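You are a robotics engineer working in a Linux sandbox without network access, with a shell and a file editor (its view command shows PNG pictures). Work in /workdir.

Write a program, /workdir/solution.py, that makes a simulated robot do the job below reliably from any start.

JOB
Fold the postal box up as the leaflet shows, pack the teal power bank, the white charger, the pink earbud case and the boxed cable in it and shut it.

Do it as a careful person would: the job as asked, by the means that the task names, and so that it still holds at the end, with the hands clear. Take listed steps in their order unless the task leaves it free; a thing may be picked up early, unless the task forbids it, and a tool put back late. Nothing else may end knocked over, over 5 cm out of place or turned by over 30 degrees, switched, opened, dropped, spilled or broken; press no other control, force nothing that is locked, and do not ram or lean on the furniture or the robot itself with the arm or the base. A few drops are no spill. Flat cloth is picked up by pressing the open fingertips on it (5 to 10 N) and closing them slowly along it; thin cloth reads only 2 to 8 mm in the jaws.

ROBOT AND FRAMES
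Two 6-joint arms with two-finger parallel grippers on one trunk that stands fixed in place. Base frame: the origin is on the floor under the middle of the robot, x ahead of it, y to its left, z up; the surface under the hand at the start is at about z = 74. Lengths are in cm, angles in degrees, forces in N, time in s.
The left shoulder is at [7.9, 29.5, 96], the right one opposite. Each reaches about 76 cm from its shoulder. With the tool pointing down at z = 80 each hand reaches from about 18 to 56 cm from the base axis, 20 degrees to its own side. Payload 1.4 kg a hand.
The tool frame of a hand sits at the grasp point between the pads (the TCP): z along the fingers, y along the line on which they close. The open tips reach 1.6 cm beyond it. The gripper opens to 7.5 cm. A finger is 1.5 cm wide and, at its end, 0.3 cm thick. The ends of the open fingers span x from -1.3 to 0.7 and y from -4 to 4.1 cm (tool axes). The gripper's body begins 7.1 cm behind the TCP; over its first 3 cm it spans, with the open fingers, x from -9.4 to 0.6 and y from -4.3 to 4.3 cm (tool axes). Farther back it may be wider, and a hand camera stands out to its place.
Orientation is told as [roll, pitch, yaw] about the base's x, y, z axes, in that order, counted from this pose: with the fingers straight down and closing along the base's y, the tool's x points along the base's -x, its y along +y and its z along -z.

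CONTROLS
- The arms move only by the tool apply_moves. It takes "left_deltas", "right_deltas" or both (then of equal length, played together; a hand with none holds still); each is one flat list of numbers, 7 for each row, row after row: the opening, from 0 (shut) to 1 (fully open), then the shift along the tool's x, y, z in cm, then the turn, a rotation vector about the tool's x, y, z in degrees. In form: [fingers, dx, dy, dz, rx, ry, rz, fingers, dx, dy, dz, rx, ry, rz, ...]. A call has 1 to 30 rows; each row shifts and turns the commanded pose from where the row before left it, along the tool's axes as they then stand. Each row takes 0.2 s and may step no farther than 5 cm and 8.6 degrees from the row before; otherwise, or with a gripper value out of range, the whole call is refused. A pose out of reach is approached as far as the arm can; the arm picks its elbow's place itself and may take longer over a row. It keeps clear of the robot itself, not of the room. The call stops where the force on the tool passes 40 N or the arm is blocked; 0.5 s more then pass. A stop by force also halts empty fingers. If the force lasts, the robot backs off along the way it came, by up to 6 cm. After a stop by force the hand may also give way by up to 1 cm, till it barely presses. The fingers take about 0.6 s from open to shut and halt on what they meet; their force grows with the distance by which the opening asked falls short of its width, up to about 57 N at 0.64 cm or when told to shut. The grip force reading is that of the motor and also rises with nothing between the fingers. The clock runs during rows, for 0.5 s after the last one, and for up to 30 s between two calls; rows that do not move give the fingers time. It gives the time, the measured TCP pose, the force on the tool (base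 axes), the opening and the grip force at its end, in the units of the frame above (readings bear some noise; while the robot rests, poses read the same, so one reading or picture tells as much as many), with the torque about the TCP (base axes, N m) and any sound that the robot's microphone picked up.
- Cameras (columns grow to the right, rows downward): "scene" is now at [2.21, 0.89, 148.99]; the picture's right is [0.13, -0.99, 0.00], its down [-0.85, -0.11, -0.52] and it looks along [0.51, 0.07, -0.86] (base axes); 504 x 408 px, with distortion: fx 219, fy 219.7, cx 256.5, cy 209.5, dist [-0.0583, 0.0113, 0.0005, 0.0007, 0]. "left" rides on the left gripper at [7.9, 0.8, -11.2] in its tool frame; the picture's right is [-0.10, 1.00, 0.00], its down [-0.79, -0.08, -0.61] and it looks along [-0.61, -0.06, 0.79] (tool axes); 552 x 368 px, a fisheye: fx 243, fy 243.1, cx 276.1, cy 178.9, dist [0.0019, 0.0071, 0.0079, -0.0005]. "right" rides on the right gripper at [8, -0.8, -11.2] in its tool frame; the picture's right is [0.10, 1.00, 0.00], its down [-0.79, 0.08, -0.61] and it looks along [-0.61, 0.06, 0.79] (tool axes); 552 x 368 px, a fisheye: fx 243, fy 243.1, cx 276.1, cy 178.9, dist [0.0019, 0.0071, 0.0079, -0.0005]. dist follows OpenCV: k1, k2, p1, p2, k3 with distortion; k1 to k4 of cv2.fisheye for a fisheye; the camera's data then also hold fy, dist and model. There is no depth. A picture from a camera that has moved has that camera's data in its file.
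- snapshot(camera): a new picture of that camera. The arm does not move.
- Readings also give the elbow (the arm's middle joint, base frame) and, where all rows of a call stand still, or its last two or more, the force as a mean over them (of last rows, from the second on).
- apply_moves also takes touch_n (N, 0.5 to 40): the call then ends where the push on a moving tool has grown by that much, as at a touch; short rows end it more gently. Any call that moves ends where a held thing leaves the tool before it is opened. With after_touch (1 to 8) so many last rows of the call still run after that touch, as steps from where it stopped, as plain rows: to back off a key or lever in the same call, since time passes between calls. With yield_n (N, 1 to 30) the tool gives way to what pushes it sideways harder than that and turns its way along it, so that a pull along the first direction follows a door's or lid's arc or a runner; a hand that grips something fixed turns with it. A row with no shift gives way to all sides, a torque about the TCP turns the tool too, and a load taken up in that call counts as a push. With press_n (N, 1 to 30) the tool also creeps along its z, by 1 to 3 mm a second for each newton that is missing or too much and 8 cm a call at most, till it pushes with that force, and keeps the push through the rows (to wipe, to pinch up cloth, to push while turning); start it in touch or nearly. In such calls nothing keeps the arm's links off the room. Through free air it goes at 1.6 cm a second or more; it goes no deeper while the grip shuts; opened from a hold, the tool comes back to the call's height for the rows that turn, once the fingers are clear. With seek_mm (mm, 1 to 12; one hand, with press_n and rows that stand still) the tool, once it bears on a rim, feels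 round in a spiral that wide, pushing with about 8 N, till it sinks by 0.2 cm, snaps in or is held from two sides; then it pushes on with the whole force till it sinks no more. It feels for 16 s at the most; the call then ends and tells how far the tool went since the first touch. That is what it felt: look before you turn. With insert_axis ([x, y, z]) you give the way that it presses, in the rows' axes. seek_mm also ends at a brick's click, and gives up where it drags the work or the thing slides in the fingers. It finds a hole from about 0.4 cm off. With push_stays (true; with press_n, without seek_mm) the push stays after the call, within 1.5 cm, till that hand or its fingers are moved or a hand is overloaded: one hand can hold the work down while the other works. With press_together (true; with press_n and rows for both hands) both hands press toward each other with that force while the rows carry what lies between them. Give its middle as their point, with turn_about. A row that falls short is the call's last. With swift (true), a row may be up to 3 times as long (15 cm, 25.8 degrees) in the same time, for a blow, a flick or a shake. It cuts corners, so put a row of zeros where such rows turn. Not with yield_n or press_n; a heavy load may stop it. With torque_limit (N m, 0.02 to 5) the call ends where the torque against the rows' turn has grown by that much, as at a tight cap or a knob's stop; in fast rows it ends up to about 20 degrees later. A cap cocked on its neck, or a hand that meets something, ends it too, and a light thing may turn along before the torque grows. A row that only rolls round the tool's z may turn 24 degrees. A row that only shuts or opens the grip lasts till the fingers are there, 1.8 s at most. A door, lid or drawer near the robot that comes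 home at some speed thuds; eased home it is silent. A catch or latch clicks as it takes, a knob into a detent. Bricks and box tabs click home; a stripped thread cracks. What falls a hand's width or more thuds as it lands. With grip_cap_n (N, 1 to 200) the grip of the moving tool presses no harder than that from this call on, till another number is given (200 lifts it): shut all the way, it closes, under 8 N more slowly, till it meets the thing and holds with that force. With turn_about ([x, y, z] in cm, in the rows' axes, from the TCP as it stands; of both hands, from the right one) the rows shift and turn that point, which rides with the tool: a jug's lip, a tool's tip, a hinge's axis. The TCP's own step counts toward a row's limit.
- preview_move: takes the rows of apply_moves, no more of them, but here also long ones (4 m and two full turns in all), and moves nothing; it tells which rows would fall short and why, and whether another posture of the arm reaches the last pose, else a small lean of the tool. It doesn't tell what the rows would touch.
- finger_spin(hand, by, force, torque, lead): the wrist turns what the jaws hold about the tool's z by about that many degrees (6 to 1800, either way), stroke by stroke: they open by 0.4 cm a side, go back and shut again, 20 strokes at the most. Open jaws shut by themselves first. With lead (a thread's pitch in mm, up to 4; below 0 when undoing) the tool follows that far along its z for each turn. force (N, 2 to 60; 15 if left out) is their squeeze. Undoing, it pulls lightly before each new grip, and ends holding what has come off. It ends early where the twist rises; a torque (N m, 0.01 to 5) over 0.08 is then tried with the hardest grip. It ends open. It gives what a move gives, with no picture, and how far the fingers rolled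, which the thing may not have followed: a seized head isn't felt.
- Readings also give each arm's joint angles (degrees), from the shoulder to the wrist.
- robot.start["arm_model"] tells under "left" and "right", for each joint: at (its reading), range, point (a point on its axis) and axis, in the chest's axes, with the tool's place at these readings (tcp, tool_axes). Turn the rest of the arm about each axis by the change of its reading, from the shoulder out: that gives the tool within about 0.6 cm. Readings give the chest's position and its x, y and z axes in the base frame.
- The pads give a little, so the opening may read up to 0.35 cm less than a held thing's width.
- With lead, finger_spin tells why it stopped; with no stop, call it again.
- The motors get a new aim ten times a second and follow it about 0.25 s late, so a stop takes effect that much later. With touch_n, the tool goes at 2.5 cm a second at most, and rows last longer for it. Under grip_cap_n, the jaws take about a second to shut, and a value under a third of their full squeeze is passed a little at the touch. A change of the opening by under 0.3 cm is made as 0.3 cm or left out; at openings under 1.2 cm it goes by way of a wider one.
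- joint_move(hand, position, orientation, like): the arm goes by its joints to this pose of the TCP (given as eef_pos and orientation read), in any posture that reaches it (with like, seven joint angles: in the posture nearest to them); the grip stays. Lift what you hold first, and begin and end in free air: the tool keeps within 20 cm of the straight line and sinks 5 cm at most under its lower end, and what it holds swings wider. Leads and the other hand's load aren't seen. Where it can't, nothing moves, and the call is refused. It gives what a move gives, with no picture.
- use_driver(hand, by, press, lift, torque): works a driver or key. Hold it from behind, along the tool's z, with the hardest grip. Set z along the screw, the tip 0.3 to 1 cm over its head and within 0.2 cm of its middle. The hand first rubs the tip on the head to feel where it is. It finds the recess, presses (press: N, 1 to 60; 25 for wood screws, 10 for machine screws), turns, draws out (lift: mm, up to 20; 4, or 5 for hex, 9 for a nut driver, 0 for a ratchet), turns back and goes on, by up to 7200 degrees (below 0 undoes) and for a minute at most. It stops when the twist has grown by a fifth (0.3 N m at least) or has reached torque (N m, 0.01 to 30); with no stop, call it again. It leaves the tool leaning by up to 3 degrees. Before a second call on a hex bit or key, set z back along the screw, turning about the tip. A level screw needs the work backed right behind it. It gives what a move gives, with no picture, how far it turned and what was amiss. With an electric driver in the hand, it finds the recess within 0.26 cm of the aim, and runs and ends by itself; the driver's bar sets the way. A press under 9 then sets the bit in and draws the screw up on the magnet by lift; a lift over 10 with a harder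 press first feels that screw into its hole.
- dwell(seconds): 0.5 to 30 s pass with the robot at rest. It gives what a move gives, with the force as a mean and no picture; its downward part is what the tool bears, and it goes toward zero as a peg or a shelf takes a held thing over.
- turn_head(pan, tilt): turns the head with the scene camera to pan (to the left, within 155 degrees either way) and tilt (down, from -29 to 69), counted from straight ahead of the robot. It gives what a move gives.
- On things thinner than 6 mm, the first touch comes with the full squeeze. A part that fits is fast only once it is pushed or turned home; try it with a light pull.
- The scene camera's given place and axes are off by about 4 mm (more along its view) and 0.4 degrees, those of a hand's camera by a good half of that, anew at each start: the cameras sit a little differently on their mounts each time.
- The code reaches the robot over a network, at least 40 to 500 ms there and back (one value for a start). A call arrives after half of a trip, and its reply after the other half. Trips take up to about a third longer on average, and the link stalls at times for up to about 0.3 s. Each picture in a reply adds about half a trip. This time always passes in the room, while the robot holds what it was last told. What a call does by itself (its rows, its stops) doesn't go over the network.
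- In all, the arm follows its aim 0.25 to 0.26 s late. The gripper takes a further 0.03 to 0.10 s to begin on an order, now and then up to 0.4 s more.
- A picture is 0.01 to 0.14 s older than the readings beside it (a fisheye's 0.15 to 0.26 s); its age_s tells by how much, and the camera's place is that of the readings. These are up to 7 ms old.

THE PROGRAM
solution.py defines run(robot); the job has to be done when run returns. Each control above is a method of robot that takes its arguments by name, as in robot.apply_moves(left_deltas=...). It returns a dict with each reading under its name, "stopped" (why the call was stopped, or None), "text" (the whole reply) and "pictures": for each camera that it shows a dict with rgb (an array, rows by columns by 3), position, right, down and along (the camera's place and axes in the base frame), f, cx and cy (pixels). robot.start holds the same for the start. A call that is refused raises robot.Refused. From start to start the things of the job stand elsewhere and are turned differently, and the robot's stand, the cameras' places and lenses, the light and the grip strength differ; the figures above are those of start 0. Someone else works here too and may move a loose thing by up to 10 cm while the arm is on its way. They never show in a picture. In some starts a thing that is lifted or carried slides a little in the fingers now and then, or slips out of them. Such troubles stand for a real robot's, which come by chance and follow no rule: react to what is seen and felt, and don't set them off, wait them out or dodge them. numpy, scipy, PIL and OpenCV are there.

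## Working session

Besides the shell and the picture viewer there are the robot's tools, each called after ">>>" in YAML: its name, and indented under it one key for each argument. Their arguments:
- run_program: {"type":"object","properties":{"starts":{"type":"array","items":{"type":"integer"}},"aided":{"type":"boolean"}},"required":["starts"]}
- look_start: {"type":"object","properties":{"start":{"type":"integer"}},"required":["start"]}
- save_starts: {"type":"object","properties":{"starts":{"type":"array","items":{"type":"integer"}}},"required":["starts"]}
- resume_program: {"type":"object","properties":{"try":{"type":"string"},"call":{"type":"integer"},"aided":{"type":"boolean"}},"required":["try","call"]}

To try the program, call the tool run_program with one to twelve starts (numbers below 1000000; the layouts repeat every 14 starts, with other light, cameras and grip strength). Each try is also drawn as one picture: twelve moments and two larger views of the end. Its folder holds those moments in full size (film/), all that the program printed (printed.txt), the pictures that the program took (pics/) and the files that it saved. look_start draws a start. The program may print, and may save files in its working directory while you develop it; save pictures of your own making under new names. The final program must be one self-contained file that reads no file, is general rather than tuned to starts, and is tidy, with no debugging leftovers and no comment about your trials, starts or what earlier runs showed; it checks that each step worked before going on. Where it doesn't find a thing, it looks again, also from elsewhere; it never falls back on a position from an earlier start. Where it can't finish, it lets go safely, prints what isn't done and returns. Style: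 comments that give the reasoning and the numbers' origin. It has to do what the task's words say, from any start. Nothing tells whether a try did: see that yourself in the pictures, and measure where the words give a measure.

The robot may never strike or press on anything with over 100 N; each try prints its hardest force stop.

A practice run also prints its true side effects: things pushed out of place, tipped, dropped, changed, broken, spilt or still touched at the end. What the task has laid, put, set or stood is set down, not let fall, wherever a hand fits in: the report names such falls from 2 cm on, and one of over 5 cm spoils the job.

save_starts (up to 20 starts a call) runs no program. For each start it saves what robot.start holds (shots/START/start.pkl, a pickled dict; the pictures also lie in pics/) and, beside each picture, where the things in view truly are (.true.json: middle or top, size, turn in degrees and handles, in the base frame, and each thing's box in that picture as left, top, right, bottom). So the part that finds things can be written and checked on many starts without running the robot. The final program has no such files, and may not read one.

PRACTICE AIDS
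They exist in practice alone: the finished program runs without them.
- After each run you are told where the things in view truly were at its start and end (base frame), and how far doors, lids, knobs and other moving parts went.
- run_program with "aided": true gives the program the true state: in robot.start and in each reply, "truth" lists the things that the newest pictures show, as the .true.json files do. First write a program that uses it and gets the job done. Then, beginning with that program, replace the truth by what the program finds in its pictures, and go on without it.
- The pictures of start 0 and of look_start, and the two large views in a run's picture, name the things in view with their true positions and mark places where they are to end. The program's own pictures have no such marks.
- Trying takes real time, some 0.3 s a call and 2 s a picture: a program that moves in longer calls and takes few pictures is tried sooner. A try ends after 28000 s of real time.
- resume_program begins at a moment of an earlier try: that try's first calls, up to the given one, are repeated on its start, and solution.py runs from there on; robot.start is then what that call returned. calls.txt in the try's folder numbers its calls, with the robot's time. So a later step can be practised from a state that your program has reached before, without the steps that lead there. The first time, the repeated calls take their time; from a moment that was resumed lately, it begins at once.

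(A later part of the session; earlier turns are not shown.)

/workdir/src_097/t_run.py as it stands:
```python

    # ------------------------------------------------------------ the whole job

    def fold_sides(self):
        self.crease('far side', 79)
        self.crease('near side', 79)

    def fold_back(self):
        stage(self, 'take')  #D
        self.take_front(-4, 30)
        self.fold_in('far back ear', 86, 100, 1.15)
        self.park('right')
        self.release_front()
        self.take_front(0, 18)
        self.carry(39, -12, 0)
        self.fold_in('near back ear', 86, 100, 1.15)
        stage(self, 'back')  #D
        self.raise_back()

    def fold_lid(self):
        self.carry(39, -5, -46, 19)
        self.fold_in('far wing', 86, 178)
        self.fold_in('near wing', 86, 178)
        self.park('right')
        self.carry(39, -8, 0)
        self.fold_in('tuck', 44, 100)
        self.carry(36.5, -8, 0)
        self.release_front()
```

```bash
cd /workdir; cat src/k_job.py
```

```text
# ---------------------------------------------------------------- the job

class Job:
    def __init__(self, robot):
        self.arms, self.blank, self.edge, self.tray = Arms(robot), None, None, None
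        # while the left hand has the box: how it took it, its pose in the box's frame, and where it has put the box
        self.taken, self.grip, self.held = None, None, None
        self.robot = robot  #D

    # ------------------------------------------------------------ looking

    def survey(self):
        """With the hands out of the way, find the blank, the table's edge and the tray. The scene
        camera, good to 0.4 degrees and 0.6 cm, then tells the right hand how far off it reads."""
        self.park('left', 'right')
        view = self.arms.view('scene')
        guess = self.blank or Blank(43, -13, 0)     # the middle of the arms' reach; the search covers the table
        fit = Fit(view, guess, {**self.doubts(8), 'place': 6, 'yaw': 12, 'skew': 0, 'slip': 0})
        seen('scene', view, fit, guess, {})  #D
        if fit.share < 0.5:
            raise Trouble('the box is not to be seen')
        self.blank, self.tray = fit.blank, tray_outline(view)
        self.edge = self.edge or table_edge(view, self.blank)
        self.hover('far side', inward=8)
        self.look('right', {'place': 0.6, 'yaw': 0.5, 'skew': 1.5 if self.arms.lessons['right'] else 4})

    def doubts(self, creases=2):
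        """How far the blank may have changed unseen since the last look."""
        bent = self.blank.bent if self.blank else {}
        doubt = {name: creases for name in bent if bent[name] > 12}
        if 'back wall' in doubt:
            doubt.update({'back wall': creases + 3, 'lid': creases + 1})    # these sag and swing
        return {**doubt, 'place': 0.8, 'yaw': 2, 'tilt': 2} if self.held else doubt

    def look(self, hand, doubt=None):
        """Place the blank afresh, as a hand's own camera sees it."""
        self.arms.recall(hand)
        view, at = self.arms.view(hand), self.held or self.blank
        guess = Blank(at.x, at.y, at.yaw, self.blank.bent, at.tilt)
        fit = Fit(view, guess, {**self.doubts(), **(doubt or {})})
        seen(hand, view, fit, guess, {**self.doubts(), **(doubt or {})})  #D
        if fit.share < 0.5:
            raise Trouble('the box does not look as it should')
        self.blank = fit.blank
        self.arms.learn(hand, view)
        return view

    def align(self, doubt=None):
        """Correct the left hand's pose by the blank as the right hand has placed it."""
        self.look('left', {'place': 0, 'yaw': 0, 'slip': 1, 'skew': 2 if self.arms.lessons['left'] else 4, **(doubt or {})})

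    def hover(self, name, inward):
        """Bring the right hand over the card inside of a side wall."""
        out, (crease, side) = np.array([*PANELS[name][2], 0.]), SIDES[name]
        R = self.blank.axes() @ straddle(out, side, 0)
        spot = self.blank.world(np.array([*crease, 2]) - out * inward)
        self.arms.travel('right', *self.arms.raised('right', spot, R, self.clearance()), SPAN, self.clearance())

    def inspect(self, name, doubt=3):
        """Measure a side wall's angle. From inside, a wall at about 30 degrees moves along the
        line of sight, so a low one gets a second look from above its edge."""
        self.hover(name, 6)
        self.look('right', {name: doubt})
        if doubt > 7 and self.blank.bent[name] < 58:
            self.hover(name, -2.5)
            self.look('right', {name: 11})

    def clearance(self):
        """The height over the table at which fingertips pass over all of the card."""
        return max(7., self.blank.rims()[0][:, 2].max() - TABLE + 2) if self.blank else 7.

    def park(self, *hands):
        """Put hands aside, where they hide nothing and the lid can't meet them."""
        for hand in hands:
            self.arms.travel(hand, np.array([24., 1.4 * SHOULDER[hand][1], 96.]), DOWN, SPAN, self.clearance())

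    def spot(self, x, y, yaw):
        """The place nearest to a wanted one where the box's floor is on the table and the
        card keeps 3 cm from the tray."""
        blank = Blank(max(x, self.edge + 7), y, yaw, self.blank.bent)
        while distance.cdist(blank.rims()[0][:, :2], self.tray).min() < 3:
            blank = Blank(blank.x, blank.y - 0.5, yaw, blank.bent)
        return blank.x, blank.y

    # ------------------------------------------------------------ the side walls

    def stroke(self, name, hand='right'):
        """Bend one flap further, with one hand."""
        out, (crease, side), length, peak = np.array([*PANELS[name][2], 0.]), SIDES[name], WALL, SIDE_PEAK
        angle = start = max(self.blank.bent[name], 0.)
        height, reach = length * sin(start), corner(length, start, 0, 0)[0]
        # close to the crease the span from the inner finger to the edge hardly changes
        inset = 1.0 if height < 0.7 else min(7.0 - reach, length + 0.9)
        opening = min(SPAN, inset + reach + 0.6 + start / 60)
        roll = -np.degrees(CARD / opening) if start < 50 else 2.
        foot = Foothold(self.arms, hand, self.blank, [*crease, 0] - out * inset, out, side, opening, roll)
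        foot.borne, back = 0.5 if start < 50 else 1., []
        NOTE[:] = [f'{name} from {start:.1f} d{inset:.1f}']; DEV['flap'] = name  #D
        try:
            foot.land(17, height + 1.5)
            if start < 25:
                foot.level()
            if start < 50:
                angle, inset = lift_flap(foot, length, start, inset)
            if angle - foot.roll > 44 and foot.roll < 20:
                angle, back = fold_over(foot, length, angle, inset, peak)
        except Trouble:
            pass        # the next look tells what came of it
        foot.leave(back, length + 1)
        self.blank.bent[name] = max(start, springs_back_to(angle))
        log(*NOTE, f'peak {angle:.0f}')  #D

    def drag(self, x, y, hand='right'):
        """Slide the blank: the fingertips hold on card better than card does on the table."""
        by = np.array([x - self.blank.x, y - self.blank.y, 0])
        foot = Foothold(self.arms, hand, self.blank, (-2, -4), X, -1, 3.)
        foot.borne = 0.5
        NOTE[:] = ['drag']; DEV['flap'] = 'floor'  #D
        foot.land(10, 7)
        foot.blank = self.blank = Blank(x, y, self.blank.yaw, self.blank.bent)
        p, R, opening = foot.pose(-foot.depth, 10)
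        self.arms.move({hand: [(p + unit(by), R, opening)]}, step=1.5)
        # the soft arm trails by some 2 cm
        self.arms.shift(hand, 1.3 * (foot.pose()[0] - self.arms.true(hand)[0]) * [1, 1, 0], step=1.)
        self.arms.move({hand: [(p, R, opening)]})
        foot.rise(7)
        log(*NOTE, by.round(1))  #D

    def take_side(self, wall='near side', lean=0., v=-2.):
        """Pinch a raised side wall with the right hand, which leans toward the lid by `lean`.
        Gives the hand's pose as a function of the blank's place and the wall's angle."""
        rest, (crease, side), out = self.blank.bent[wall], SIDES[wall], np.array([*PANELS[wall][2], 0.])

        def grip(blank, rise=0., opening=0., angle=rest):
            # where the hand can't lean as far as the wall, the jaws bend it upright
            R = blank.axes() @ straddle(out, side, max(angle - 90, -8 if wall == 'far side' else -20), lean * out[0])
            return blank.world([crease[0], v, rise] + 3.6 * (out * cos(angle) + Z * sin(angle))), R, opening

        self.arms.travel('right', *grip(self.blank, 3.5, 3.5), clear=6.5)
        self.arms.move({'right': [grip(self.blank, 0, 3.5)]}, step=1.5)
        self.arms.move({'right': [grip(self.blank)]}, still=3)
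        return grip

    def release_side(self, grip):
        self.arms.move({'right': [grip(self.blank, 0, 3.5)]}, still=2)
        self.arms.move({'right': [grip(self.blank, 4.5, 3.5)]}, step=2.5)

    def place(self, x, y, yaw):
        """Move and turn the blank by its near side wall."""
        grip, start = self.take_side(), self.blank
        self.blank = Blank(x, y, yaw, start.bent)
        self.arms.move({'right': [grip(start, 0.3), grip(self.blank, 0.3), grip(self.blank)]}, step=1.5, angle=3)
        self.release_side(grip)

    def hold(self, hand, spot, roll, push=20):
        """Press the card on the table with shut fingers that lean toward the lid by `roll`."""
        NOTE[:] = ['hold']; DEV['flap'] = 'floor'  #D
        foot = Foothold(self.arms, hand, self.blank, spot, Y, 1, 0., roll)
        foot.land(push, 7)
        return foot

    def crease(self, name):
        """Bend a side wall stroke by stroke. It stays at 82 degrees at best."""
        stage(self, name)  #D
        self.inspect(name)
        for _ in range(9):
            before, place = self.blank.bent[name], self.spot(39, -15, self.blank.yaw)
            if before >= 79:
                return
            if np.hypot(place[0] - self.blank.x, place[1] - self.blank.y) > (2.5 if before < 35 else 5):
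                self.drag(*place)
                self.inspect(name)
            self.stroke(name)
            self.inspect(name, 22)
            brief(f'{self.blank.bent[name]:.0f}/{tell(name)}')  #D
            if min(before, self.blank.bent[name]) > 70:
                return
        raise Trouble(f'the {name} does not stay bent')

    # ------------------------------------------------------------ small flaps

    def on_flap(self, name, angle, wide, lean, opening=0., back=0., across=0., above=0., others=None, pull=0.):
        """The right hand with its jaws on the faces of a flap that is bent by `angle`. It may be
        drawn `back`, moved `across` toward the crease, or held `above` the flap's inner face."""
        point, along = (np.array([*part, 0.]) for part in PINCHES[name][:2])
        out, blank = np.array([*PANELS[name][2], 0.]), self.blank
        F, t = Blank(blank.x, blank.y, blank.yaw, {**blank.bent, **(others or {}), name: angle}, blank.tilt).frames()[name]
        z, x = cos(lean) * along - sin(lean) * out, -wide * (cos(lean) * out + sin(lean) * along)
        return F @ (point + (CARD / 2 + above) * Z - across * out - (TIP + back) * z - pull * Y) + t, F @ np.c_[x, np.cross(z, x), z], opening

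    def twist(self, name, most, steady=None, hold=None):
        """Pinch a flap and turn it about its crease by `most` degrees, or as far as the wrist goes.
        `steady` names angles to which other creases are taken meanwhile; `hold` steadies the blank."""
        def turned(angle, way):
            share = np.clip((angle - start) / 40, 0, 1)
            others = {n: share * a + (1 - share) * self.blank.bent[n] for n, a in (steady or {}).items()}
            # the lid would buckle at its two hinges if it weren't kept taut
            return self.on_flap(name, angle, *way, others=others, pull=0.8 * share * ('wing' in name))

        def range_of(way):
            angles = np.linspace(start, most, 14)
            room = np.minimum.accumulate([self.arms.room('right', *self.on_flap(name, start, *way, back=4.5))]
                                         + [self.arms.room('right', *turned(a, way)) for a in angles])[1:]
            return max(zip(angles + np.minimum(room, 12) / 3 - 1000 * (room < 4), angles)) + (way,)

        start = self.blank.bent[name]
        score, peak, way = max(map(range_of, PINCHES[name][3]))
        log(name, f'{start:.0f} to {peak:.0f}', way, round(score - peak))  #D
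        if DEV.get('dry'): return round(peak), way, round(3 * (score - peak))  #D
        if score < start + 20:
            raise Trouble(f'the {name} is out of reach')
        self.arms.travel('right', *self.on_flap(name, start, *way, SPAN, 4.5), self.clearance())
        self.look('right', {name: 3})
        foot, start, wide = hold and hold(), self.blank.bent[name], 3.5 if 'ear' in name else 5.5
        lag = self.arms.settle('right', *self.on_flap(name, start, *way, wide, 3))
        p, R, _ = self.on_flap(name, start, *way)
        self.arms.move({'right': [(p + lag, R, wide)]}, step=1.5)
        self.arms.move({'right': [(p + lag, R, 0)]}, still=3)
        self.arms.move({'right': [(p + lag, R, 0) for a in np.arange(peak, start, -8)[::-1] for p, R, _ in [turned(a, way)]]}, still=3)
        if DEV.get('peaks'): peek(self); log('  peak', tell(name, PANELS[name][0], 'back wall'), self.arms.get('right', 'ft_force').round(), self.arms.get('right', 'gripper_width'))  #D
        rest = self.blank.bent[name] = max(start, springs_back_to(peak))
        back = [turned(a, way) for a in np.arange(peak, rest + 20, -8)] + [self.on_flap(name, rest, *way)]
        self.arms.move({'right': [(p + lag, R, 0) for p, R, _ in back]})
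        self.arms.shift('right', 0, 3.5, still=2)
        self.arms.move({'right': [self.on_flap(name, rest, *way, 3.5, 4.5), self.on_flap(name, rest, *way, SPAN, 5)]}, step=2.5)
        if foot:
            foot.rise(7)
        if 'wing' in name:
            # from where the hand is, the wing lines up with the box's side and can't be made out
            self.arms.shift('right', self.blank.axes() @ X * -6 * PANELS[name][2][0], step=2.5)
        self.look('right', {name: 20, **{other: 6 for other in steady or {}}})

    def hem(self, name, gap):
        """Fold a standing flap back on its neighbour. One finger slides along behind that panel
        while the other pushes the flap over; then the jaws close on both, down to `gap`."""
        point, _, length, grips = PINCHES[name]
        radius = (np.array(point) - PANELS[name][1]) @ PANELS[name][2]

        def at(way, beyond, opening, back=0.):
            return self.on_flap(name, 0, *way, opening, back, radius - beyond, opening / 2 - 0.7 * min(1, opening / 2))

        wide = 0.55 * length + 0.7
        steps = [(0.6 * length + 1, wide, 4), (0.6 * length + 1, wide), (-0.3 * length, wide), (-0.6 * length, 0.75 * wide),
                 (-0.6 * length, gap), (-0.6 * length, SPAN), (-0.6 * length, SPAN, 5)]
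        room, way = max((5 * min(9, *(self.arms.room('right', *at(way, *step)) for step in steps)) + 3 * way[0] - abs(way[1]) / 10, way) for way in grips)
        log('hem', name, way, round(room))  #D
        if DEV.get('dry'): return way, round(min(self.arms.room('right', *at(way, *step)) for step in steps))  #D
        self.arms.travel('right', *at(way, *steps[0])[:2], SPAN, self.clearance())
        self.look('right', {name: 4})
        lag = self.arms.settle('right', *at(way, *steps[0]))
        for step in steps[1:]:
            p, R, opening = at(way, *step)
            self.arms.move({'right': [(p + lag, R, opening)]}, step=1.2, still=2 * (step[1] in (gap, SPAN)))
            if DEV.get('peaks'): peek(self); log('  ', np.round(step, 1), tell(name, PANELS[name][0], 'back wall'), self.arms.get('right', 'ft_force').round(), self.arms.get('right', 'gripper_width'))  #D
        self.blank.bent[name] = 88.
        self.look('right', {name: 15})
```

```bash
cd /workdir; cat src/m_fold.py
```

```text
    # ------------------------------------------------------------ the front wall

    def finger(self, hand, blank, point, lean, opening, which=0, force=(0, 0, 0), pitch=0.):
        """A pose with the jaws along the box and the fingers leaning toward its front by `lean`,
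        such that a fingertip (`which`: -1 the back one, 1 the front one) is at a point of the box."""
        R = blank.axes() @ straddle(Y, 1, lean, -pitch)
        tip = blank.world(point)
        return (*pushing(hand, tip - R @ [0, which * opening / 2, TIP], R, tip, blank.axes() @ force), opening)

    def bring(self, x, y, yaw):
        stage(self, 'bring')  #D
        x, y = self.spot(x, y, yaw)
        self.inspect('near side')
        for _ in range(3):
            if np.hypot(x - self.blank.x, y - self.blank.y) < 1.5 and abs(yaw - self.blank.yaw) < 3:
                return
            self.place(x, y, yaw)
            self.inspect('near side')
            brief('p')  #D

    def fold_front_ears(self):
        """From about 50 degrees on, the rising front wall pushes an ear the rest of the way."""
        for end, spot in (('near', (6, 16.5)), ('far', (-6, 16.5))):
            name = end + ' front ear'
            stage(self, name)  #D
            for peak in (118, 126, 134, None):
                if self.blank.bent[name] >= 52:
                    break
                if peak is None:
                    raise Trouble(f'the {name} does not stay in')
                self.bring(38, -19, 6)
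                self.twist(name, peak, {end + ' side': 89}, lambda: self.hold('left', spot, -50))
                brief(f"{self.blank.bent[name]:.0f}/{tell(name)}")  #D

    def at_front(self, ahead, z, lean, opening, press=0, which=-1):
        """The left hand, leaning away from the box, with a fingertip `ahead` of the front wall's foot."""
        return self.finger('left', self.blank, [-2.5, FRONT + ahead, z], -lean, opening, which, (0, 0, -press))

    def raise_front(self, grip):
        """The right hand lifts the blank so that the left jaws get round the inner wall. As a
        loose slot they keep the three panels in line while they swing them up."""
        def slot(angle, radius=7., opening=0.9):
            return self.at_front(radius * cos(angle), CARD / 2 + radius * sin(angle), 90 - angle, opening, which=0)

        self.arms.move({'right': [grip(self.blank, 4.5)]}, step=1.5)
        lag = self.arms.settle('left', *self.at_front(12.5, 2, 60, 5, which=1))
        p, R, _ = self.at_front(7.9, 1.3, 60, 5, which=1)
        self.arms.move({'left': [(p + lag, R, 5)]}, step=1)
        state(self, 'under')  #D
        # while the sides lean outward, the ears' tips stand high enough for the wall to push them in
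        self.arms.move({'right': [grip(self.blank, 0), grip(self.blank, -0.2, angle=72)]}, step=1.5)
        self.arms.move({'left': [slot(30)]}, still=3)
        state(self, 'held')  #D
        self.arms.move({'left': [slot(angle) for angle in range(40, 91, 10)]}, step=1, still=2)
        state(self, 'up')  #D
        self.arms.move({'right': [grip(self.blank, -0.2, angle=91)]}, step=1.5)
        self.arms.move({'left': [slot(angle) for angle in range(80, 49, -10)] + [slot(50, 9, 3), slot(50, 13, 3)]}, step=1.5)
        self.blank.bent['front wall'] = 46.

    def seat_tabs(self):
        """With the left jaws astride the rolled wall, bring its tabs into the floor's slots. A pinch
        carries them there; they drop in as the jaws let go while bearing down, and click under
        a push from above. Gives whether they did."""
        at = self.at_front
        self.arms.clicks = 0
        self.arms.move({'left': [at(-2.2, 1.2, 2, 2.4)]}, step=1, still=2)
        self.arms.move({'left': [at(-1.6, 1.4, 2, 1.8)]}, step=1, still=2)
        for opening in (0.5, 0.65, 0.3):
            self.arms.move({'left': [at(-0.35, 1.9, 2, opening, which=0), at(-0.35, 1, 2, opening, 16, 0)]}, step=0.3)
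            state(self, 'pinched')  #D
            self.arms.move({'left': [at(-0.35, 0.9, 2, 2.6, 10, 0)]}, still=2)
            self.arms.move({'left': [at(-0.35, 6.5, 2, 2.6, which=0)]}, step=2)
            state(self, 'let go')  #D
            if not self.arms.clicks:
                self.arms.move({'left': [at(-0.5, 6.5, 5, 0)]}, still=2)
                self.arms.move({'left': [at(-0.5, 4.9, 5, 0, 14), at(-0.5, 6.5, 5, 0)]}, step=0.5)
                state(self, 'press')  #D
            if self.arms.clicks:
                return True
            self.arms.move({'left': [at(-0.35, 6.5, 2, 2.6, which=0)]}, still=2)
            if self.arms.move({'left': [at(-0.35, 2, 2, 2.6, which=0)]}, step=1, touch_n=15):
                break       # the wall has sprung open
        return False

    def roll_front(self):
        """The left hand rolls the wall's inner half over the ears, pinches the two halves together
        and presses the tabs into the floor, while the right hand holds the near side upright."""
        at = self.at_front
        self.arms.travel('left', *at(7, 10, 30, SPAN), self.clearance())
        self.align()
        self.arms.move({'left': [at(13, 9, 55, 5)]})
        grip = self.take_side(lean=28, v=-3)
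        if self.blank.bent['front wall'] < 25:
            self.raise_front(grip)
        self.arms.move({'right': [grip(self.blank, -0.2, angle=91)]}, step=1.5)
        self.arms.move({'left': [at(9, 10, 40, SPAN)]})
        self.blank.bent['near side'] = 90.
        self.align({'front wall': 15, 'wall top': 4, 'inner wall': 4, 'near side': 5, 'near front ear': 7, 'far front ear': 7})
        state(self, 'looked')  #D
        bent = self.blank.bent
        if bent['front wall'] < 25:
            raise Trouble('the front wall has stayed down')
        self.arms.settle('left', *at(9, 6, 58, 4.3))
        if bent['wall top'] + bent['inner wall'] < 50:
            # one finger stands the wall up while the other leans on its top
            path = [at(8.8 * cos(a), 8.8 * sin(a), lean, 4.3) for a, lean in ((42, 58), (55, 53), (70, 48))] + [at(1.5, 9.1, 45, 4.3)]
            self.arms.move({'left': path}, step=1)
            self.arms.move({'left': [at(*point, 45, 4.3) for point in ((0, 9.2), (-1.5, 8.9), (-2.8, 8.1), (-3.5, 6.9), (-3.4, 5.9))]}, step=0.7)
        else:
            # rolled before, it is hooked already: stand it up between wide jaws, then close them on it
            self.arms.move({'left': [at(ahead, z, 45, SPAN, which=1) for ahead, z in ((10, 3), (5, 2.2), (0.3, 3.2))] + [at(-3.4, 5.9, 45, 4.3)]}, step=1)
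        state(self, 'hooked')  #D
        steps = ((-3, 5.2, 27, 3.8), (-3.1, 4.2, 15, 3.5), (-3.1, 3.2, 5, 3.5), (-3.1, 2, 2, 3.5), (-3.1, 1.2, 2, 3.5))
        for step in steps:
            self.arms.move({'left': [at(*step, 8)]}, step=1)
        state(self, 'down')  #D
        locked = self.seat_tabs()
        self.arms.move({'left': [at(6, 10, 35, SPAN)]})
        self.release_side(grip)
        bent.update(LOCKED if locked else {'front wall': 70., 'wall top': 60., 'inner wall': 70., 'near side': 82.})
        self.align({name: 4 if locked else 18 for name in ('front wall', 'wall top', 'inner wall')})
        brief('clicks', self.arms.clicks, f"{self.blank.bent['front wall']:.0f}/" + tell('front wall', 'wall top', 'inner wall'))  #D

    def fold_front(self):
        for _ in range(3):
            self.bring(39, -13, -2)
            stage(self, 'front')  #D
            self.roll_front()
            if self.blank.bent['front wall'] > 83 and self.blank.bent['wall top'] + self.blank.bent['inner wall'] > 165:
                self.blank.bent.update(LOCKED)
                return
            self.park('left')
        raise Trouble('the front wall does not lock')

    # ------------------------------------------------------------ carrying the box

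    def take_front(self, u, pitch):
        """The left hand pinches the rolled wall, to steady and to carry the box."""
        def at(z, opening):
            return self.finger('left', self.blank, [u, FRONT - 0.35, z], 0, opening, pitch=pitch)

        self.arms.travel('left', *self.at_front(7, 10, 30, SPAN))
        self.look('left')
        self.arms.move({'left': [at(7, 3.5)]})
        self.arms.move({'left': [at(2, 3.5)]}, step=1.5)
        self.arms.move({'left': [at(2, 0)]}, still=3)
        if not self.has_front():
            raise Trouble('the left hand has missed the front wall')
        p, R, _ = at(2, 0)
        self.taken, self.grip, self.held = (u, pitch), (self.blank.local(p), self.blank.axes().T @ R), self.blank

    def has_front(self):
        """Whether the left jaws hold the wall, which is three layers of card thick."""
        return 0.3 < self.arms.get('left', 'gripper_width') < 1.4

    def release_front(self):
        if self.held:
            if self.held.tilt:
                self.carry(self.held.x, self.held.y, self.held.yaw)
            self.blank = Blank(self.held.x, self.held.y, self.held.yaw, self.blank.bent)
            self.taken = self.held = None
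            self.arms.shift('left', 0, 3., still=2)
            self.arms.shift('left', 6 * Z, step=2)

    def carried(self, blank, rise=0.):
        """The pose in which the left hand, which has the front wall, holds the box as `blank`."""
        return blank.world(self.grip[0]) + rise * Z, blank.axes() @ self.grip[1], 0

    def carry(self, x, y, yaw, tilt=0.):
        """Move, turn and tip the box by its front wall."""
        goal = Blank(x, y, yaw, self.blank.bent, tilt)
        self.arms.move({'left': [self.carried(self.held, 0.4), self.carried(goal, 0.4), self.carried(goal)]}, step=1.5, angle=3, still=2)
        self.blank = self.held = goal

    def present(self, way, x, y, yaw, tilt=0.):
        """Have the left hand hold the box this `way`, at a place where the right one can work on it."""
        place = (*self.spot(x, y, yaw), yaw, tilt)
        if self.taken != way or not self.has_front():
            self.park('right')
            self.release_front()
            self.take_front(*way)
        away = np.abs(np.subtract(place, (self.held.x, self.held.y, self.held.yaw, self.held.tilt))).max()
        if away > 4:
            self.park('right')
        if away > 1:
            self.carry(*place)
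        if not self.has_front():
            raise Trouble('the box has slipped from the left hand')

    def fold_in(self, name, enough, peak, presented, gap=None):
        """Fold a flap till it stays at `enough` degrees: by twisting it to `peak` and, if it has
        a `gap`, by hemming it."""
        stage(self, name)  #D
        for _ in range(5):
            if self.blank.bent[name] >= enough:
                return
            self.present(*presented)
            if gap is None or self.blank.bent[name] < 36:
                self.twist(name, peak, {'back wall': 48, 'lid': 4} if 'wing' in name else None)
                peak += 10
            else:
                self.hem(name, gap)
                gap = max(gap - 0.35, 0)
            brief(f"{self.blank.bent[name]:.0f}/{tell(name)}")  #D
        if self.blank.bent[name] < enough:
            raise Trouble(f'the {name} does not stay in')

    # ------------------------------------------------------------ the back wall and the lid

    def behind(self, blank, angle, lean=45., opening=0., radius=18.):
        """The right hand with its front fingertip on a circle round the back wall's foot."""
        return self.finger('right', blank, [0, BACK - radius * cos(angle), radius * sin(angle)], lean, opening, 1, pitch=20)

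    def raise_back(self):
        """The left hand tips the box so that the lid rises off the table; the right one gets
        under it and pushes the back wall upright. The finger keeps its distance from the hinge,
        for it would catch in the tuck flap's crease and buckle the lid if it slid."""
        stage(self, 'back')  #D
        self.present(MIDDLE, 39, -12, 0)
        self.hover('near side', 9)
        self.look('right')
        blank, held = Blank(self.blank.x, self.blank.y, self.blank.yaw), self.held
        self.arms.travel('right', *self.behind(blank, 10, 55, radius=27.5), self.clearance())
        self.arms.move({'left': [self.carried(Blank(held.x, held.y, held.yaw, tilt=12))]}, angle=3, still=2)
        self.arms.move({'right': [self.behind(blank, 3, 55, radius=radius) for radius in (27.5, 22.5)]}, step=1.5)
        lidstate(self, 'under')  #D
        self.arms.move({'left': [self.carried(held)], 'right': [self.behind(blank, 15, 55, radius=22.7)]}, step=1.5, angle=3)
        arc = [self.behind(blank, angle, np.interp(angle, [45, 80], [55, 45]), radius=22.7) for angle in range(28, 109, 10)]
        self.arms.move({'right': arc}, step=2, still=2)
        lidstate(self, 'up')  #D
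        self.arms.move({'right': arc[::-1] + [self.behind(blank, 28, 55, radius=28)]}, step=2.5)
        self.blank.bent.update({'back wall': 35., 'lid': 7.})
        self.look_at_lid()
        brief(f"{self.blank.bent['back wall']:.0f},{self.blank.bent['lid']:.0f}/{tell('back wall', 'lid')}")  #D

    def look_at_lid(self):
        """Look at the open lid and the box from behind and above."""
        pose = self.finger('right', self.blank, [0, -22, self.clearance() + 2], 0, SPAN)
        self.arms.travel('right', *pose, self.clearance())
        self.look('right', {'back wall': 12, 'lid': 5})

    def slope(self):
        """How steeply the lid's end stands over the back wall's foot, seen from behind."""
        back, lid = self.blank.bent['back wall'], self.blank.bent['lid']
        return back + np.degrees(np.arctan2(16.3 * sin(lid), 4.8 + 16.3 * cos(lid)))

    def on_lid(self, slope, along=5.5, ahead=0., lean=45, push=0):
        """The right hand astride the lid's hinge, with its front fingertip on the lid."""
        point = [0, BACK + ahead + along * cos(slope) - 0.14 * sin(slope), HIGH + along * sin(slope) + 0.14]
        return self.finger('right', self.blank, point, lean, SPAN, 1, (0, 0, -push), np.interp(slope, [30, 70], [0, 20]))

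    def swing_lid(self):
        """The right hand swings the lid over, against the left one as a stop. It ends with one
        finger on the lid and the other behind the back wall, so that the box can't slide."""
        blank = self.blank
        self.arms.travel('left', *self.finger('left', blank, [0, 12, 9], -35, SPAN))
        self.align()
        self.arms.move({'left': [self.finger('left', blank, point, -55, 0) for point in ([0, 12, 5], [0, 9.4, 3])]}, step=2)
        low = np.clip(self.slope() - 20, 5, 60)
        self.arms.travel('right', *self.behind(blank, low, 55, radius=27), self.clearance())
        self.arms.move({'right': [self.behind(blank, a, np.interp(a, [30, 60], [55, 45]), SPAN * (a > 50)) for a in np.linspace(low, 100, 9)]}, step=2)
        lidstate(self, 'over')  #D
        self.arms.move({'right': [self.on_lid(72, 12), self.on_lid(72), self.on_lid(55), self.on_lid(40)]}, step=1.5)
        self.arms.move({'left': [self.finger('left', blank, point, lean, 0) for point, lean in (([0, 13, 4], -55), ([0, 13, 11], -40))]}, step=2)

    def tuck_in(self):
        """While the right hand lowers the lid, the left one bends the tuck flap in behind the
        front wall. Gives whether it is there."""
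        def guide(v, z, lag=0., opening=0.):
            p, R, _ = self.finger('left', self.blank, [0, v, z], -35, 0)
            return p + lag, R, opening

        self.arms.settle('right', *self.on_lid(25, ahead=0.5))
        self.arms.move({'left': [guide(14, 11, opening=SPAN)]}, step=2.5)
        self.blank.bent.update({'back wall': 90., 'lid': 64., 'tuck': 48.})
        self.align({'back wall': 3, 'lid': 8, 'tuck': 12})
        lidstate(self, 'low')  #D
        if abs(self.blank.bent['back wall'] + self.blank.bent['lid'] - 155) > 14:
            raise Trouble('the lid does not come down')
        self.arms.move({'left': [guide(13, 12)]}, still=2)
        lag = self.arms.settle('left', *guide(10.5, 12))
        self.arms.move({'left': [guide(9, 10.2, lag), guide(7.5, 9, lag)]}, step=0.5)
        lag = self.arms.settle('left', *guide(6.2, 8.5), lag)
        lidstate(self, 'bent')  #D
        for slope, v, z in ((20, 6.4, 7.7), (15, 6.7, 6.6), (10, 6.9, 5.8)):
            self.arms.move({'left': [guide(v, z, lag)], 'right': [self.on_lid(slope, ahead=0.5)]}, step=0.4)
            lidstate(self, slope)  #D
        self.arms.move({'right': [self.on_lid(7, ahead=0.2)]}, step=0.4)
        self.arms.move({'left': [guide(9.5, 6.5), guide(14, 9), guide(16, 9, opening=SPAN)]}, step=1.5)
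        self.blank.bent.update({'lid': 83., 'tuck': 70.})
        self.align({'lid': 8, 'tuck': 25})
        lidstate(self, 'left off')  #D
        return self.blank.bent['tuck'] > 62

    def press_lid(self):
        """Press the lid home, take the hand away, and give how far the lid then stands open."""
        self.arms.move({'right': [self.on_lid(2, lean=35), self.on_lid(-2, lean=30, push=15)]}, step=0.4, still=3)
        lidstate(self, 'pressed')  #D
        self.arms.move({'right': [self.on_lid(2, lean=30), self.on_lid(20, lean=30), self.on_lid(70, 9, -3, 30)]}, step=1)
        self.blank.bent.update({'back wall': 88., 'lid': 88., 'tuck': 85.})
        self.look('left', {'back wall': 4, 'lid': 14, 'tuck': 25})
        lidstate(self, 'off')  #D
        return 180 - self.blank.bent['back wall'] - self.blank.bent['lid']

    def shut(self):
        stage(self, 'shut')  #D
        self.park('left')
        self.look_at_lid()
        if self.slope() < 20:
            self.raise_back()
            self.set_down()
            self.look_at_lid()
        self.swing_lid()
        if not any(self.tuck_in() for _ in range(3)):
            self.arms.move({'right': [self.on_lid(40), self.on_lid(70, 9, -3, 30)]}, step=1.5)
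            self.blank.bent.update({'back wall': 50., 'lid': 45., 'tuck': 50.})
            raise Trouble('the tuck flap does not go in')
        for _ in range(3):
            ajar = self.press_lid()
            brief(f"ajar {ajar:.0f},{self.blank.bent['tuck']:.0f}/{tell('back wall', 'lid', 'tuck')}")  #D
            if ajar > 14 or self.blank.bent['tuck'] < 55:
                break
            if ajar < 3:
                return
            self.arms.move({'right': [self.on_lid(20, lean=30), self.on_lid(ajar + 2, lean=35)]}, step=1)
        raise Trouble('the lid does not stay shut')
```

```bash
cd /workdir; cat src/p_pack.py src/t_run.py src/y_dev.py
```

```text
    # ------------------------------------------------------------ packing

    def support(self, point):
        """The height of what a thing at this place lies on."""
        if abs(self.blank.local(point)[:2]).max() < 9:
            return TABLE + CARD
        return TABLE + TRAY * (cv2.pointPolygonTest(np.float32(self.tray), np.float32(point[:2]), True) > -1)

    def over(self, foot, heading, rise, pitch=20):
        """The left hand with its jaws across a heading and its fingertips `rise` cm above where
        they grip a thing. The wedge-shaped fingers fit between the walls best when pitched."""
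        R = about(Z, heading - 180) @ about(-Y, pitch) @ DOWN
        return foot + (0.55 + rise) * Z - TIP * R[:, 2], R

    def handy(self, foot, heading):
        """How much room the arm has for gripping at a place, and the better of the two headings."""
        return max((min(self.arms.room('left', *self.over(foot, way, rise)) for rise in (0, HOVER)), way) for way in (heading, heading + 180))

    def packed(self, name, foot, heading):
        """Whether a thing lies in the box, clear of where the wings and the tuck flap come down."""
        length, width, _, cut = ITEMS[name][0]
        corners = np.array([(a * (length - cut), b * (width - cut), 0) for a in (-0.5, 0.5) for b in (-0.5, 0.5)])
        u, v, _ = self.blank.local(foot + corners @ about(Z, heading).T).T
        return abs(u).max() < 8.5 and -8.4 < v.min() and v.max() < 7.3

    def take_stock(self):
        """Where the things are that aren't packed yet. Looks into the box, then over the tray and,
        while something is missing, from elsewhere."""
        def note(view, near):
            for name in ITEMS:
                places[name] = places.get(name) or find_item(view, name, near, self.support)
                itemnote(self, name, places[name], view)  #D

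        places, middle = {}, self.blank.world([0, 0, 0])
        self.arms.travel('left', *self.over(middle, self.blank.yaw + 180, 16, 10), SPAN, 12)
        note(self.look('left'), [middle[:2]])
        centre, sides, angle = cv2.minAreaRect(np.float32(self.tray))
        tray, across = np.array([*centre, TABLE]), angle + 90 * (sides[0] > sides[1])
        everywhere = np.vstack([self.tray[::5], np.linspace(tray, middle, 5)[:, :2]])
        for spot in (tray, None, (tray + middle) / 2, tray + 10 * Y):
            if all(places.values()):
                break
            if spot is None:
                self.park('left')
            else:
                spot = spot + 4 * unit((SHOULDER['left'] - spot) * [1, 1, 0])
                pose = self.over(spot, self.handy(spot, across)[1], 0)
                self.arms.travel('left', *self.arms.raised('left', *pose, 14), SPAN, 12)
            note(self.arms.view('scene' if spot is None else 'left'), everywhere)
        return {name: place for name, place in places.items() if place is None or not self.packed(name, *place)}

    def home_in(self, name, place, pose_for):
        """Bring the left hand over a thing, and look till it lies where it is expected: it may
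        have been moved meanwhile. Gives its place, or None if it has gone."""
        for _ in range(4):
            pose = pose_for(*place)
            if pose is None:
                return None
            self.arms.travel('left', *pose, HOVER)
            view = self.arms.view('left')
            was, place = place[0], find_item(view, name, [place[0][:2]], self.support)
            itemnote(self, name, place, view)  #D
            if place is None or np.linalg.norm(place[0] - was) < 1.2:
                return place
        return None

    def draw_nearer(self, name, place):
        """Hook a leaning finger over a thing's far top edge and slide it toward the shoulder."""
        length, width, height, _ = ITEMS[name][0]

        def hooked(foot, heading):
            out, depth = max(((about(Z, heading + a)[:, 0], width if a % 180 else length) for a in range(0, 360, 90)),
                             key=lambda way: way[0] @ (foot - SHOULDER['left']))
            hook = foot + (height - 0.6) * Z + (depth / 2 + 1.2) * out
            poses = [(hook - TIP * R[:, 2], R) for lean in (50, 57, 64) for side in (1, -1) for R in [straddle(out, side, lean)]]
            return max(poses, key=lambda pose: min(8, *(self.arms.ease('left', pose[0] + up * Z, pose[1]) for up in (0, 3)))) + (out,)

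        place = self.home_in(name, place, lambda *place: (hooked(*place)[0] + 3 * Z, hooked(*place)[1], 0))
        if place is None:
            return
        p, R, out = hooked(*place)
        # a grip from above reaches about 52 cm from the shoulder
        far = np.clip(np.linalg.norm((place[0] - SHOULDER['left'])[:2]) - 46, 3, 16)
        lag = self.arms.settle('left', p + 2 * Z, R, 0)
        path = [(*pushing('left', p - d * out + lag, R, p - d * out + TIP * R[:, 2], -9 * Z), 0) for d in np.linspace(0, far, 5)]
        self.arms.move({'left': [(p + lag, R, 0)] + path}, step=0.8)
        self.arms.move({'left': [(p - (far - 1) * out + 5 * Z, R, 0)]}, step=2)
        brief('hook')  #D

    def has(self, name):
        return abs(self.arms.get('left', 'gripper_width') - ITEMS[name][0][1] + 0.15) < 0.6

    def pick(self, name, place):
        """Grip a thing across its width and lift it. Gives whether the hand has it."""
        def above(foot, heading):
            room, heading = self.handy(foot, heading)
            return (*self.over(foot, heading, HOVER), SPAN) if room > 3 else None

        place = self.home_in(name, place, above)
        if place is None:
            return False
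        foot, heading = place[0], self.handy(*place)[1]
        opening = min(SPAN, ITEMS[name][0][1] + (1.4 if self.support(foot) == TABLE + CARD else 2.2))
        lag = self.arms.settle('left', *self.over(foot, heading, 3), opening)
        p, R = self.over(foot, heading, 0)
        self.arms.move({'left': [(p + lag, R, opening)]}, step=0.8, touch_n=14)
        if self.arms.true('left')[0][2] < p[2] + 0.9:
            self.arms.shift('left', 0, 0, still=6, grip_cap_n=SQUEEZE)
        if not self.has(name):
            self.open_and_rise(opening)
            return False
        self.arms.shift('left', 3 * Z, step=1.5, holding=True)
        return self.has(name)

    def open_and_rise(self, opening):
        self.arms.shift('left', 0, opening, still=3)
        self.arms.shift('left', 7 * Z, step=1.5)
        self.arms.shift('left', 0, SPAN, grip_cap_n=200)

    def stow(self, name):
        """Set the thing in the left hand down at its place in the box."""
        u, v, facing = ITEMS[name][1]
        heading = self.handy(self.blank.world([u, v, CARD]), facing + self.blank.yaw)[1]
        self.arms.travel('left', *self.over(self.blank.world([u, v, CARD]), heading, HOVER + 1), 0, HOVER + 1.8, holding=True)
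        if self.has(name):
            self.look('left')
            # if it has slid in the fingers and meets a wall, try nearer to the middle
            for share in (1, 0.7, 0.4):
                slot = self.blank.world([share * u, share * v, CARD])
                lag = self.arms.settle('left', *self.over(slot, heading, HOVER), 0, holding=True)
                p, R = self.over(slot, heading, -0.1)
                self.arms.move({'left': [(p + lag, R, 0)]}, step=0.8, touch_n=12, holding=True)
                if self.arms.true('left')[0][2] < p[2] + 2.6 or not self.has(name):
                    break
        self.open_and_rise(ITEMS[name][0][1] + 0.8)

    def pack(self):
        """Near things go first, which clears the way for sliding the far ones within reach."""
        self.park('right')
        for _ in range(16):
            stage(self, 'stock')  #D
            places = self.take_stock()
            if not places:
                return
            found = [name for name in places if places[name]]
            if not found:
                raise Trouble(f'the {next(iter(places))} is not to be seen')
            name = min(found, key=lambda name: np.linalg.norm(places[name][0] - SHOULDER['left']))
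            brief(name[:4])  #D
            if self.handy(*places[name])[0] < 5:
                self.draw_nearer(name, places[name])
            elif self.pick(name, places[name]):
                self.stow(name)
                brief('in')  #D
            else:
                self.arms.shift('left', 0, SPAN, grip_cap_n=200)
        raise Trouble('the things do not get into the box')

    # ------------------------------------------------------------ the whole job

    def fold_sides(self):
        for name in ('far side', 'near side'):
            if self.blank.bent[name] < 72:
                self.crease(name)

    def fold_back_ears(self):
        """An ear under 83 degrees would jam the rising back wall."""
        self.fold_in('far back ear', 84, 100, (ASIDE, 39, -13, -2), gap=1.15)
        self.fold_in('near back ear', 84, 100, (MIDDLE, 39, -12, 0), gap=1.15)

    def fold_back(self):
        for _ in range(3):
            self.raise_back()
            if self.slope() > 25:
                return
        raise Trouble('the back wall does not stay up')

    def fold_lid_flaps(self):
        """The wings are creased nearly square, to slide in beside the walls. The tuck flap is
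        creased only halfway, because its spring is all that keeps the lid shut."""
        for name in ('far wing', 'near wing'):
            self.fold_in(name, 77, 178, (MIDDLE, 39, -5, -46, 19))
        self.fold_in('tuck', 38, 100, (MIDDLE, 39, -8, 0))
        self.set_down()

    def set_down(self):
        """Leave the box where the left hand reaches all of its floor."""
        self.present(MIDDLE, 37.5, -7, 0)
        self.release_front()

    def let_go(self):
        """Set down what the hands hold, and take them away."""
        if self.arms.opening['right'] < 3:
            self.arms.shift('right', 0, 3.5, still=3)
        self.arms.shift('right', 4 * Z, step=1.5)
        self.park('right')
        self.release_front()
        self.arms.shift('left', 3 * Z, step=1.5, grip_cap_n=200)
        self.park('left')


def run(robot):
    """Work through the leaflet. After a setback the hands let go, the box is found afresh and
    the step is taken up again from what is then seen."""
    job = Job(robot)
    steps = [(job.fold_sides, 'the sides are not folded up'), (job.fold_front_ears, 'the front ears are not turned in'),
             (job.fold_front, 'the front wall is not locked'), (job.fold_back_ears, 'the back ears are not turned in'),
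             (job.fold_back, 'the back wall is not raised'), (job.fold_lid_flaps, "the lid's flaps are not folded"),
             (job.pack, 'the things are not all packed'), (job.shut, 'the lid is not shut')]
    job, steps = devsteps(robot, job, steps)  #D
    for _ in range(6):
        try:
            if not DEV.pop('skip survey', 0):  #D
                job.survey()  #U
            while steps:
                steps[0][0]()
                steps.pop(0)
            job.park('left', 'right')
            finale(job)  #D
            print('The box is folded, packed and shut.')
            return
        except (Trouble, robot.Refused) as trouble:
            print('Setback:', trouble)
            setback(job, trouble)  #D
            job.let_go()
    print('Not done:', '; '.join(undone for _, undone in steps))

np.set_printoptions(suppress=True, linewidth=200)
TRUTH = {}; DEV = {'n': 0, 'draw': True, 'quiet': False}
CALL = 0; LAST = [None]; ITEMLOG = []
def log(*a):
    a = [x.round(1) if isinstance(x, np.ndarray) else x for x in a]
    a = [x for x in a if not (isinstance(x, str) and (x == '' or x[0] in '~(' and not DEV.get('steps', True)))]
    if DEV.get('loud', True): print(*a)
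    with open('detail.txt', 'a') as f: print(*a, file=f)
def brief(*a):
    if not DEV.get('loud', True): print(*a, end=' ', flush=True)
def stage(job, name):
    savestate(job)
    log(f'== {name} call {job.robot.calls}'); brief(f"\n[{''.join(w[0] for w in name.split()) if ' ' in name else name}@{job.robot.calls}]")
def tname(n):
    return {'tuck': 'lid flap', 'floor': ''}.get(n, n.replace('near', 'right').replace('far', 'left').replace('wing', 'lid wing'))
def tell(*names):
    return ','.join(f"{TRUTH[tname(n)]['now']:.0f}" + '?' * (TRUTH[tname(n)]['call'] < DEV['spy'].calls - 3) if tname(n) in TRUTH else '?' for n in names)
def tall(tag=''):
    b = TRUTH.get('postal box')
    log('  ', tag, b and (b['centre'], round(b['yaw'] % 360 - 180), b['tilt']), {n: round(TRUTH[tname(n)]['now']) for n in PANELS if tname(n) in TRUTH and abs(TRUTH[tname(n)]['now']) > 1})
class Spy:
    def __init__(s, r): s.r = r; s.start = r.start; s.Refused = r.Refused; s.take(r.start); s.calls = 0; DEV['spy'] = s
    def take(s, rd):
        tr = rd.get('truth') or []
        new = {t['name'].replace('postal box ', ''): t for t in (tr['things'] if isinstance(tr, dict) else tr)}
        for t in new.values(): t['call'] = getattr(s, 'calls', 0)
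        TRUTH.update(new)
        if 'lid' in new and 'back wall' not in new and 'postal box' in TRUTH:
            b = TRUTH['postal box']; B = true_blank(); q = (np.array(new['lid']['centre']) - b['centre']) @ B.R; l = new['lid']['now']
            TRUTH['back wall'] = dict(now=np.degrees(np.arctan2(q[2], BACK - q[1]) - np.arctan2(8.15 * sin(l), 4.81 + 8.15 * cos(l))), call=new['lid']['call'])
        for l in rd.get('text', '').split('\n'):
            if 'sound' in l or 'click' in l or 'thud' in l: log('   HEARD', l[:100])
        return rd
    def __getattr__(s, k):
        def f(**kw):
            s.calls += 1
            if s.calls > DEV.get('maxcalls', 9999): brief('MAXCALLS'); raise SystemExit
            return s.take(getattr(s.r, k)(**kw))
        return f
def drawn(view, blank):
    im = view.rgb[:, :, ::-1].astype(np.uint8).copy()
    m = Marks(view, blank); miss, sure = m.match(3)
    for q, d, f, o in zip(m.uv, miss, sure, m.outer):
        cv2.circle(im, (int(round(q[0])), int(round(q[1]))), 1, (255, 0, 255) if np.isnan(f) else ((0, 255, 0) if o else (255, 255, 0)) if f > 0.4 and abs(d) < 2 else (0, 0, 255), -1)
    return im
def seen(cam, view, fit, guess, doubt):
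    import pickle
    DEV['n'] += 1; b = TRUTH.get('postal box'); blank = fit.blank; now = DEV['spy'].calls
    fresh = {n: TRUTH[tname(n)]['now'] for n in PANELS if tname(n) in TRUTH and TRUTH[tname(n)]['call'] >= now - 1}
    err = (np.array([blank.x, blank.y, blank.yaw]) - [(t := true_blank()).x, t.y, t.yaw]).round(1) if b and b['call'] >= now - 1 else np.zeros(3)
    off = [f'{n} {blank.bent[n]:.0f}/{fresh[n]:.0f}' for n in fresh if abs(blank.bent[n] - fresh[n]) > 5 or doubt.get(n, 0) > 7]
    log(f"  v{DEV['n']} {cam[0]} c{now} {fit.share:.2f} at {blank.x:.1f},{blank.y:.1f},{blank.yaw:.0f}" + (f' t{blank.tilt:.0f}' if blank.tilt else '') + f" err{err}", *([view.skew.round(1), view.slip.round(1)] if view.tool else []), *off)
    if fit.share < 0.62 or abs(err[:2]).max() > 2: brief(f"<v{DEV['n']} {fit.share:.2f} {abs(err[:2]).max():.1f}>")
    if DEV['draw']:
        cv2.imwrite(f"v{DEV['n']:03d}.jpg", drawn(view, blank))
        as_dict = lambda B: dict(x=B.x, y=B.y, yaw=B.yaw, bent=dict(B.bent), tilt=B.tilt)
        pickle.dump(dict(picture=small(view.picture), cam=cam, call=now, who=callers(), tool=view.tool, opening=view.opening, skew=view.skew, slip=view.slip, mount=view.mount, limbs=view.limbs,
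                         blank=as_dict(blank), guess=as_dict(guess), doubt=doubt, start=fit.start, share=fit.share, truth=fresh, box=b), open(f"v{DEV['n']:03d}.pkl", 'wb'))
def itemnote(job, name, place, view):
    import pickle
    t = TRUTH.get(name)
    if place is not None and ITEMLOG == ['old']: return
    log('   item', name[:5], ITEMLOG, *([place[0].round(1), round(place[1])] if place else ['NO']), *([t['centre'], round(t['yaw'] + 90), t['tilt'] or ''] if t else []))
    ITEMLOG[:] = ['old']
    if DEV.get('lastview') is not view:
        DEV['lastview'] = view; DEV['n'] += 1
        pickle.dump(dict(picture=small(view.picture), tool=view.tool, opening=view.opening, skew=view.skew, slip=view.slip, mount=view.mount, limbs=view.limbs, tag=name, truth=dict(TRUTH)), open(f"i{DEV['n']:03d}.pkl", 'wb'))
def devsteps(robot, job, steps):
    DEV.update(OPTIONS)
    names = [f.__name__ for f, _ in steps]
    job = resumed(robot, call=CALL) if CALL else Job(Spy(robot))
    if CALL: DEV['skip survey'] = not DEV.get('survey'); DEV['maxcalls'] += CALL
    keep = names[names.index(DEV.get('first', names[0])):names.index(DEV.get('last', names[-1])) + 1]
    return job, [(getattr(job, n), u) for n, (_, u) in zip(names, steps) if n in keep]
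def setback(job, trouble):
    log('SETBACK', trouble, job.robot.calls); DEV['setbacks'] = DEV.get('setbacks', 0) + 1
    if DEV['setbacks'] > DEV.get('maxsetbacks', 1): finale(job); raise SystemExit
def finale(job):
    job.robot.snapshot(camera='scene')
    if TRUTH: print('END', job.robot.calls, tell('front wall', 'back wall', 'lid', 'tuck', 'near wing', 'far wing'))
def from_truth(job):
    for c in ('scene', 'left', 'right'): job.robot.snapshot(camera=c)
    b = TRUTH['postal box']
    job.blank = true_blank(); job.blank.bent = ({n: TRUTH[tname(n)]['now'] if tname(n) in TRUTH else 0. for n in PANELS})

NOTE = []
def note(foot):
    a, h = foot.arms, foot.hand
    if not DEV.get('steps', True): NOTE.append(''); return
    a.robot.snapshot(camera=h)
    NOTE.append(f"r{foot.roll:.0f}:{tell(*DEV['flap'].split(','))} S{foot.squeeze():.0f} w{a.get(h, 'gripper_width'):.1f}" + (f" N{foot.felt():.0f}" if abs(foot.felt() - foot.push) > 4 else ''))
def peek(job):
    job.robot.snapshot(camera='right'); job.robot.snapshot(camera='scene')
def cheat(job):
    job.robot.snapshot(camera='right'); job.robot.snapshot(camera='scene')
    for n in PANELS:
        if tname(n) in TRUTH: job.blank.bent[n] = TRUTH[tname(n)]['now']

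def stopnote(t):
    import inspect
    if 'as much as' in t: return log('   touch')
    who = '<'.join(f.function for f in inspect.stack()[2:5])
    t = t.replace('out of reach, approached as far as the arm can', 'OOR').replace('(1 is at the shoulder)', '').replace('the force on the tool passed its limit at', 'force').split('(the readings')[0]
    log('   STOP', who + ' ' + t[:110]); brief('STOP', who.split('<')[0], t.split('the arm ')[-1].replace('would meet the ', '')[:22] if 'OOR' in t else t[-28:]); DEV['stops'] = DEV.get('stops', 0) + 1
    if DEV['stops'] > DEV.get('maxstops', 2): log(*NOTE); raise SystemExit

def resumed(robot, run=None, call=None):
    job = Job(Spy(robot)); from_truth(job); DEV.update(quiet=True)
    job.robot.calls += call
    d = [d for d in STATES if d['calls'] <= call][-1]
    job.edge, job.tray = d['edge'], np.array(d['tray']); a = job.arms
    for h in SHOULDER: a.skew[h], a.slip[h], a.mounts[h] = np.array(d['skew'][h]), np.array(d['slip'][h]), [np.array(m) for m in d['mount'][h]]
    job.blank.bent = {**d['bent']}
    if DEV.get('cheat', True): cheat(job)
    for h in SHOULDER: a.lessons[h] = [(a.skew[h], a.slip[h])] if a.skew[h].any() else []
    if d.get('taken'):
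        job.taken, job.grip, job.held = tuple(d['taken']), tuple(np.array(g) for g in d['grip']), Blank(*d['held'][:3], None, d['held'][3]); a.opening['left'] = 0.
    return job
def savestate(job):
    import json; a = job.arms
    if job.edge is None: return
    with open('states.txt', 'a') as f: print(json.dumps(dict(calls=job.robot.calls, taken=job.taken, grip=job.held and [g.round(4).tolist() for g in job.grip], held=job.held and [float(v) for v in (job.held.x, job.held.y, job.held.yaw, job.held.tilt)], edge=float(job.edge), tray=job.tray[::3].round(1).tolist(), bent={k: round(float(v)) for k, v in job.blank.bent.items()},
        skew={h: a.skew[h].round(2).tolist() for h in SHOULDER}, slip={h: a.slip[h].round(2).tolist() for h in SHOULDER}, mount={h: [np.median(a.mounts[h], axis=0).round(2).tolist()] if a.mounts[h] else [] for h in SHOULDER})), file=f)
def state(job, tag=''):
    if not DEV.get('states'): return
    job.robot.snapshot(camera='left'); job.robot.snapshot(camera='right'); a = job.arms
    p, R = a.true('left'); t = job.blank.local(p + R @ [0, -a.get('left', 'gripper_width') / 2, TIP]) - [0, 8.64, 0]
    log(tag, tell('front wall', 'wall top', 'inner wall'), tabat(), '|', tell('near side', 'far side'), '|', tell('near front ear', 'far front ear'), t[1:].round(1), a.get('left', 'ft_force').round(), f"w{a.get('left', 'gripper_width'):.1f} g{a.get('left', 'grip_force'):.0f}", *([TRUTH['postal box']['centre'][:2], TRUTH['postal box']['tilt']] if DEV.get('box') != (str(TRUTH['postal box']['centre'][:2]), TRUTH['postal box']['tilt']) else []))
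    DEV['box'] = str(TRUTH['postal box']['centre'][:2]), TRUTH['postal box']['tilt']

def lidstate(job, tag=''):
    if not DEV.get('lids'): return
    for c in ('scene', 'left', 'right'): job.robot.snapshot(camera=c)
    b = TRUTH['postal box']; a = job.arms
    log(tag, tell('back wall', 'lid', 'tuck'), '|', tell('near wing', 'far wing'), '|', tell('near back ear', 'far back ear'), a.get('right', 'ft_force').round(), a.get('left', 'ft_force').round(), b['centre'][:2], round(b['yaw'] % 360 - 180), b['tilt'] or '')
def small(p):
    return {**p, 'rgb': cv2.imencode('.png', np.asarray(p['rgb'], np.uint8))[1]}
def callers():
    import inspect
    return [f.function for f in inspect.stack()[2:7]]

def tabat():
    f, a, b = (TRUTH[n]['now'] for n in ('front wall', 'wall top', 'inner wall'))
    return f"tab {4.8 * cos(f) + .68 * cos(f + a) + 4.83 * cos(f + a + b):.2f}" if a + b > 150 else ''

def true_blank(B=None):
    b = TRUTH['postal box']; yaw = b['yaw'] % 360 - 180; tilt = float(b['tilt']) if b['tilt'] > 2.5 else 0.
    c = np.array(b['centre']) - Blank(0, 0, yaw, None, tilt).world([0, 0, CARD / 2])
    return Blank(c[0], c[1], yaw, B and B.bent, tilt)
```

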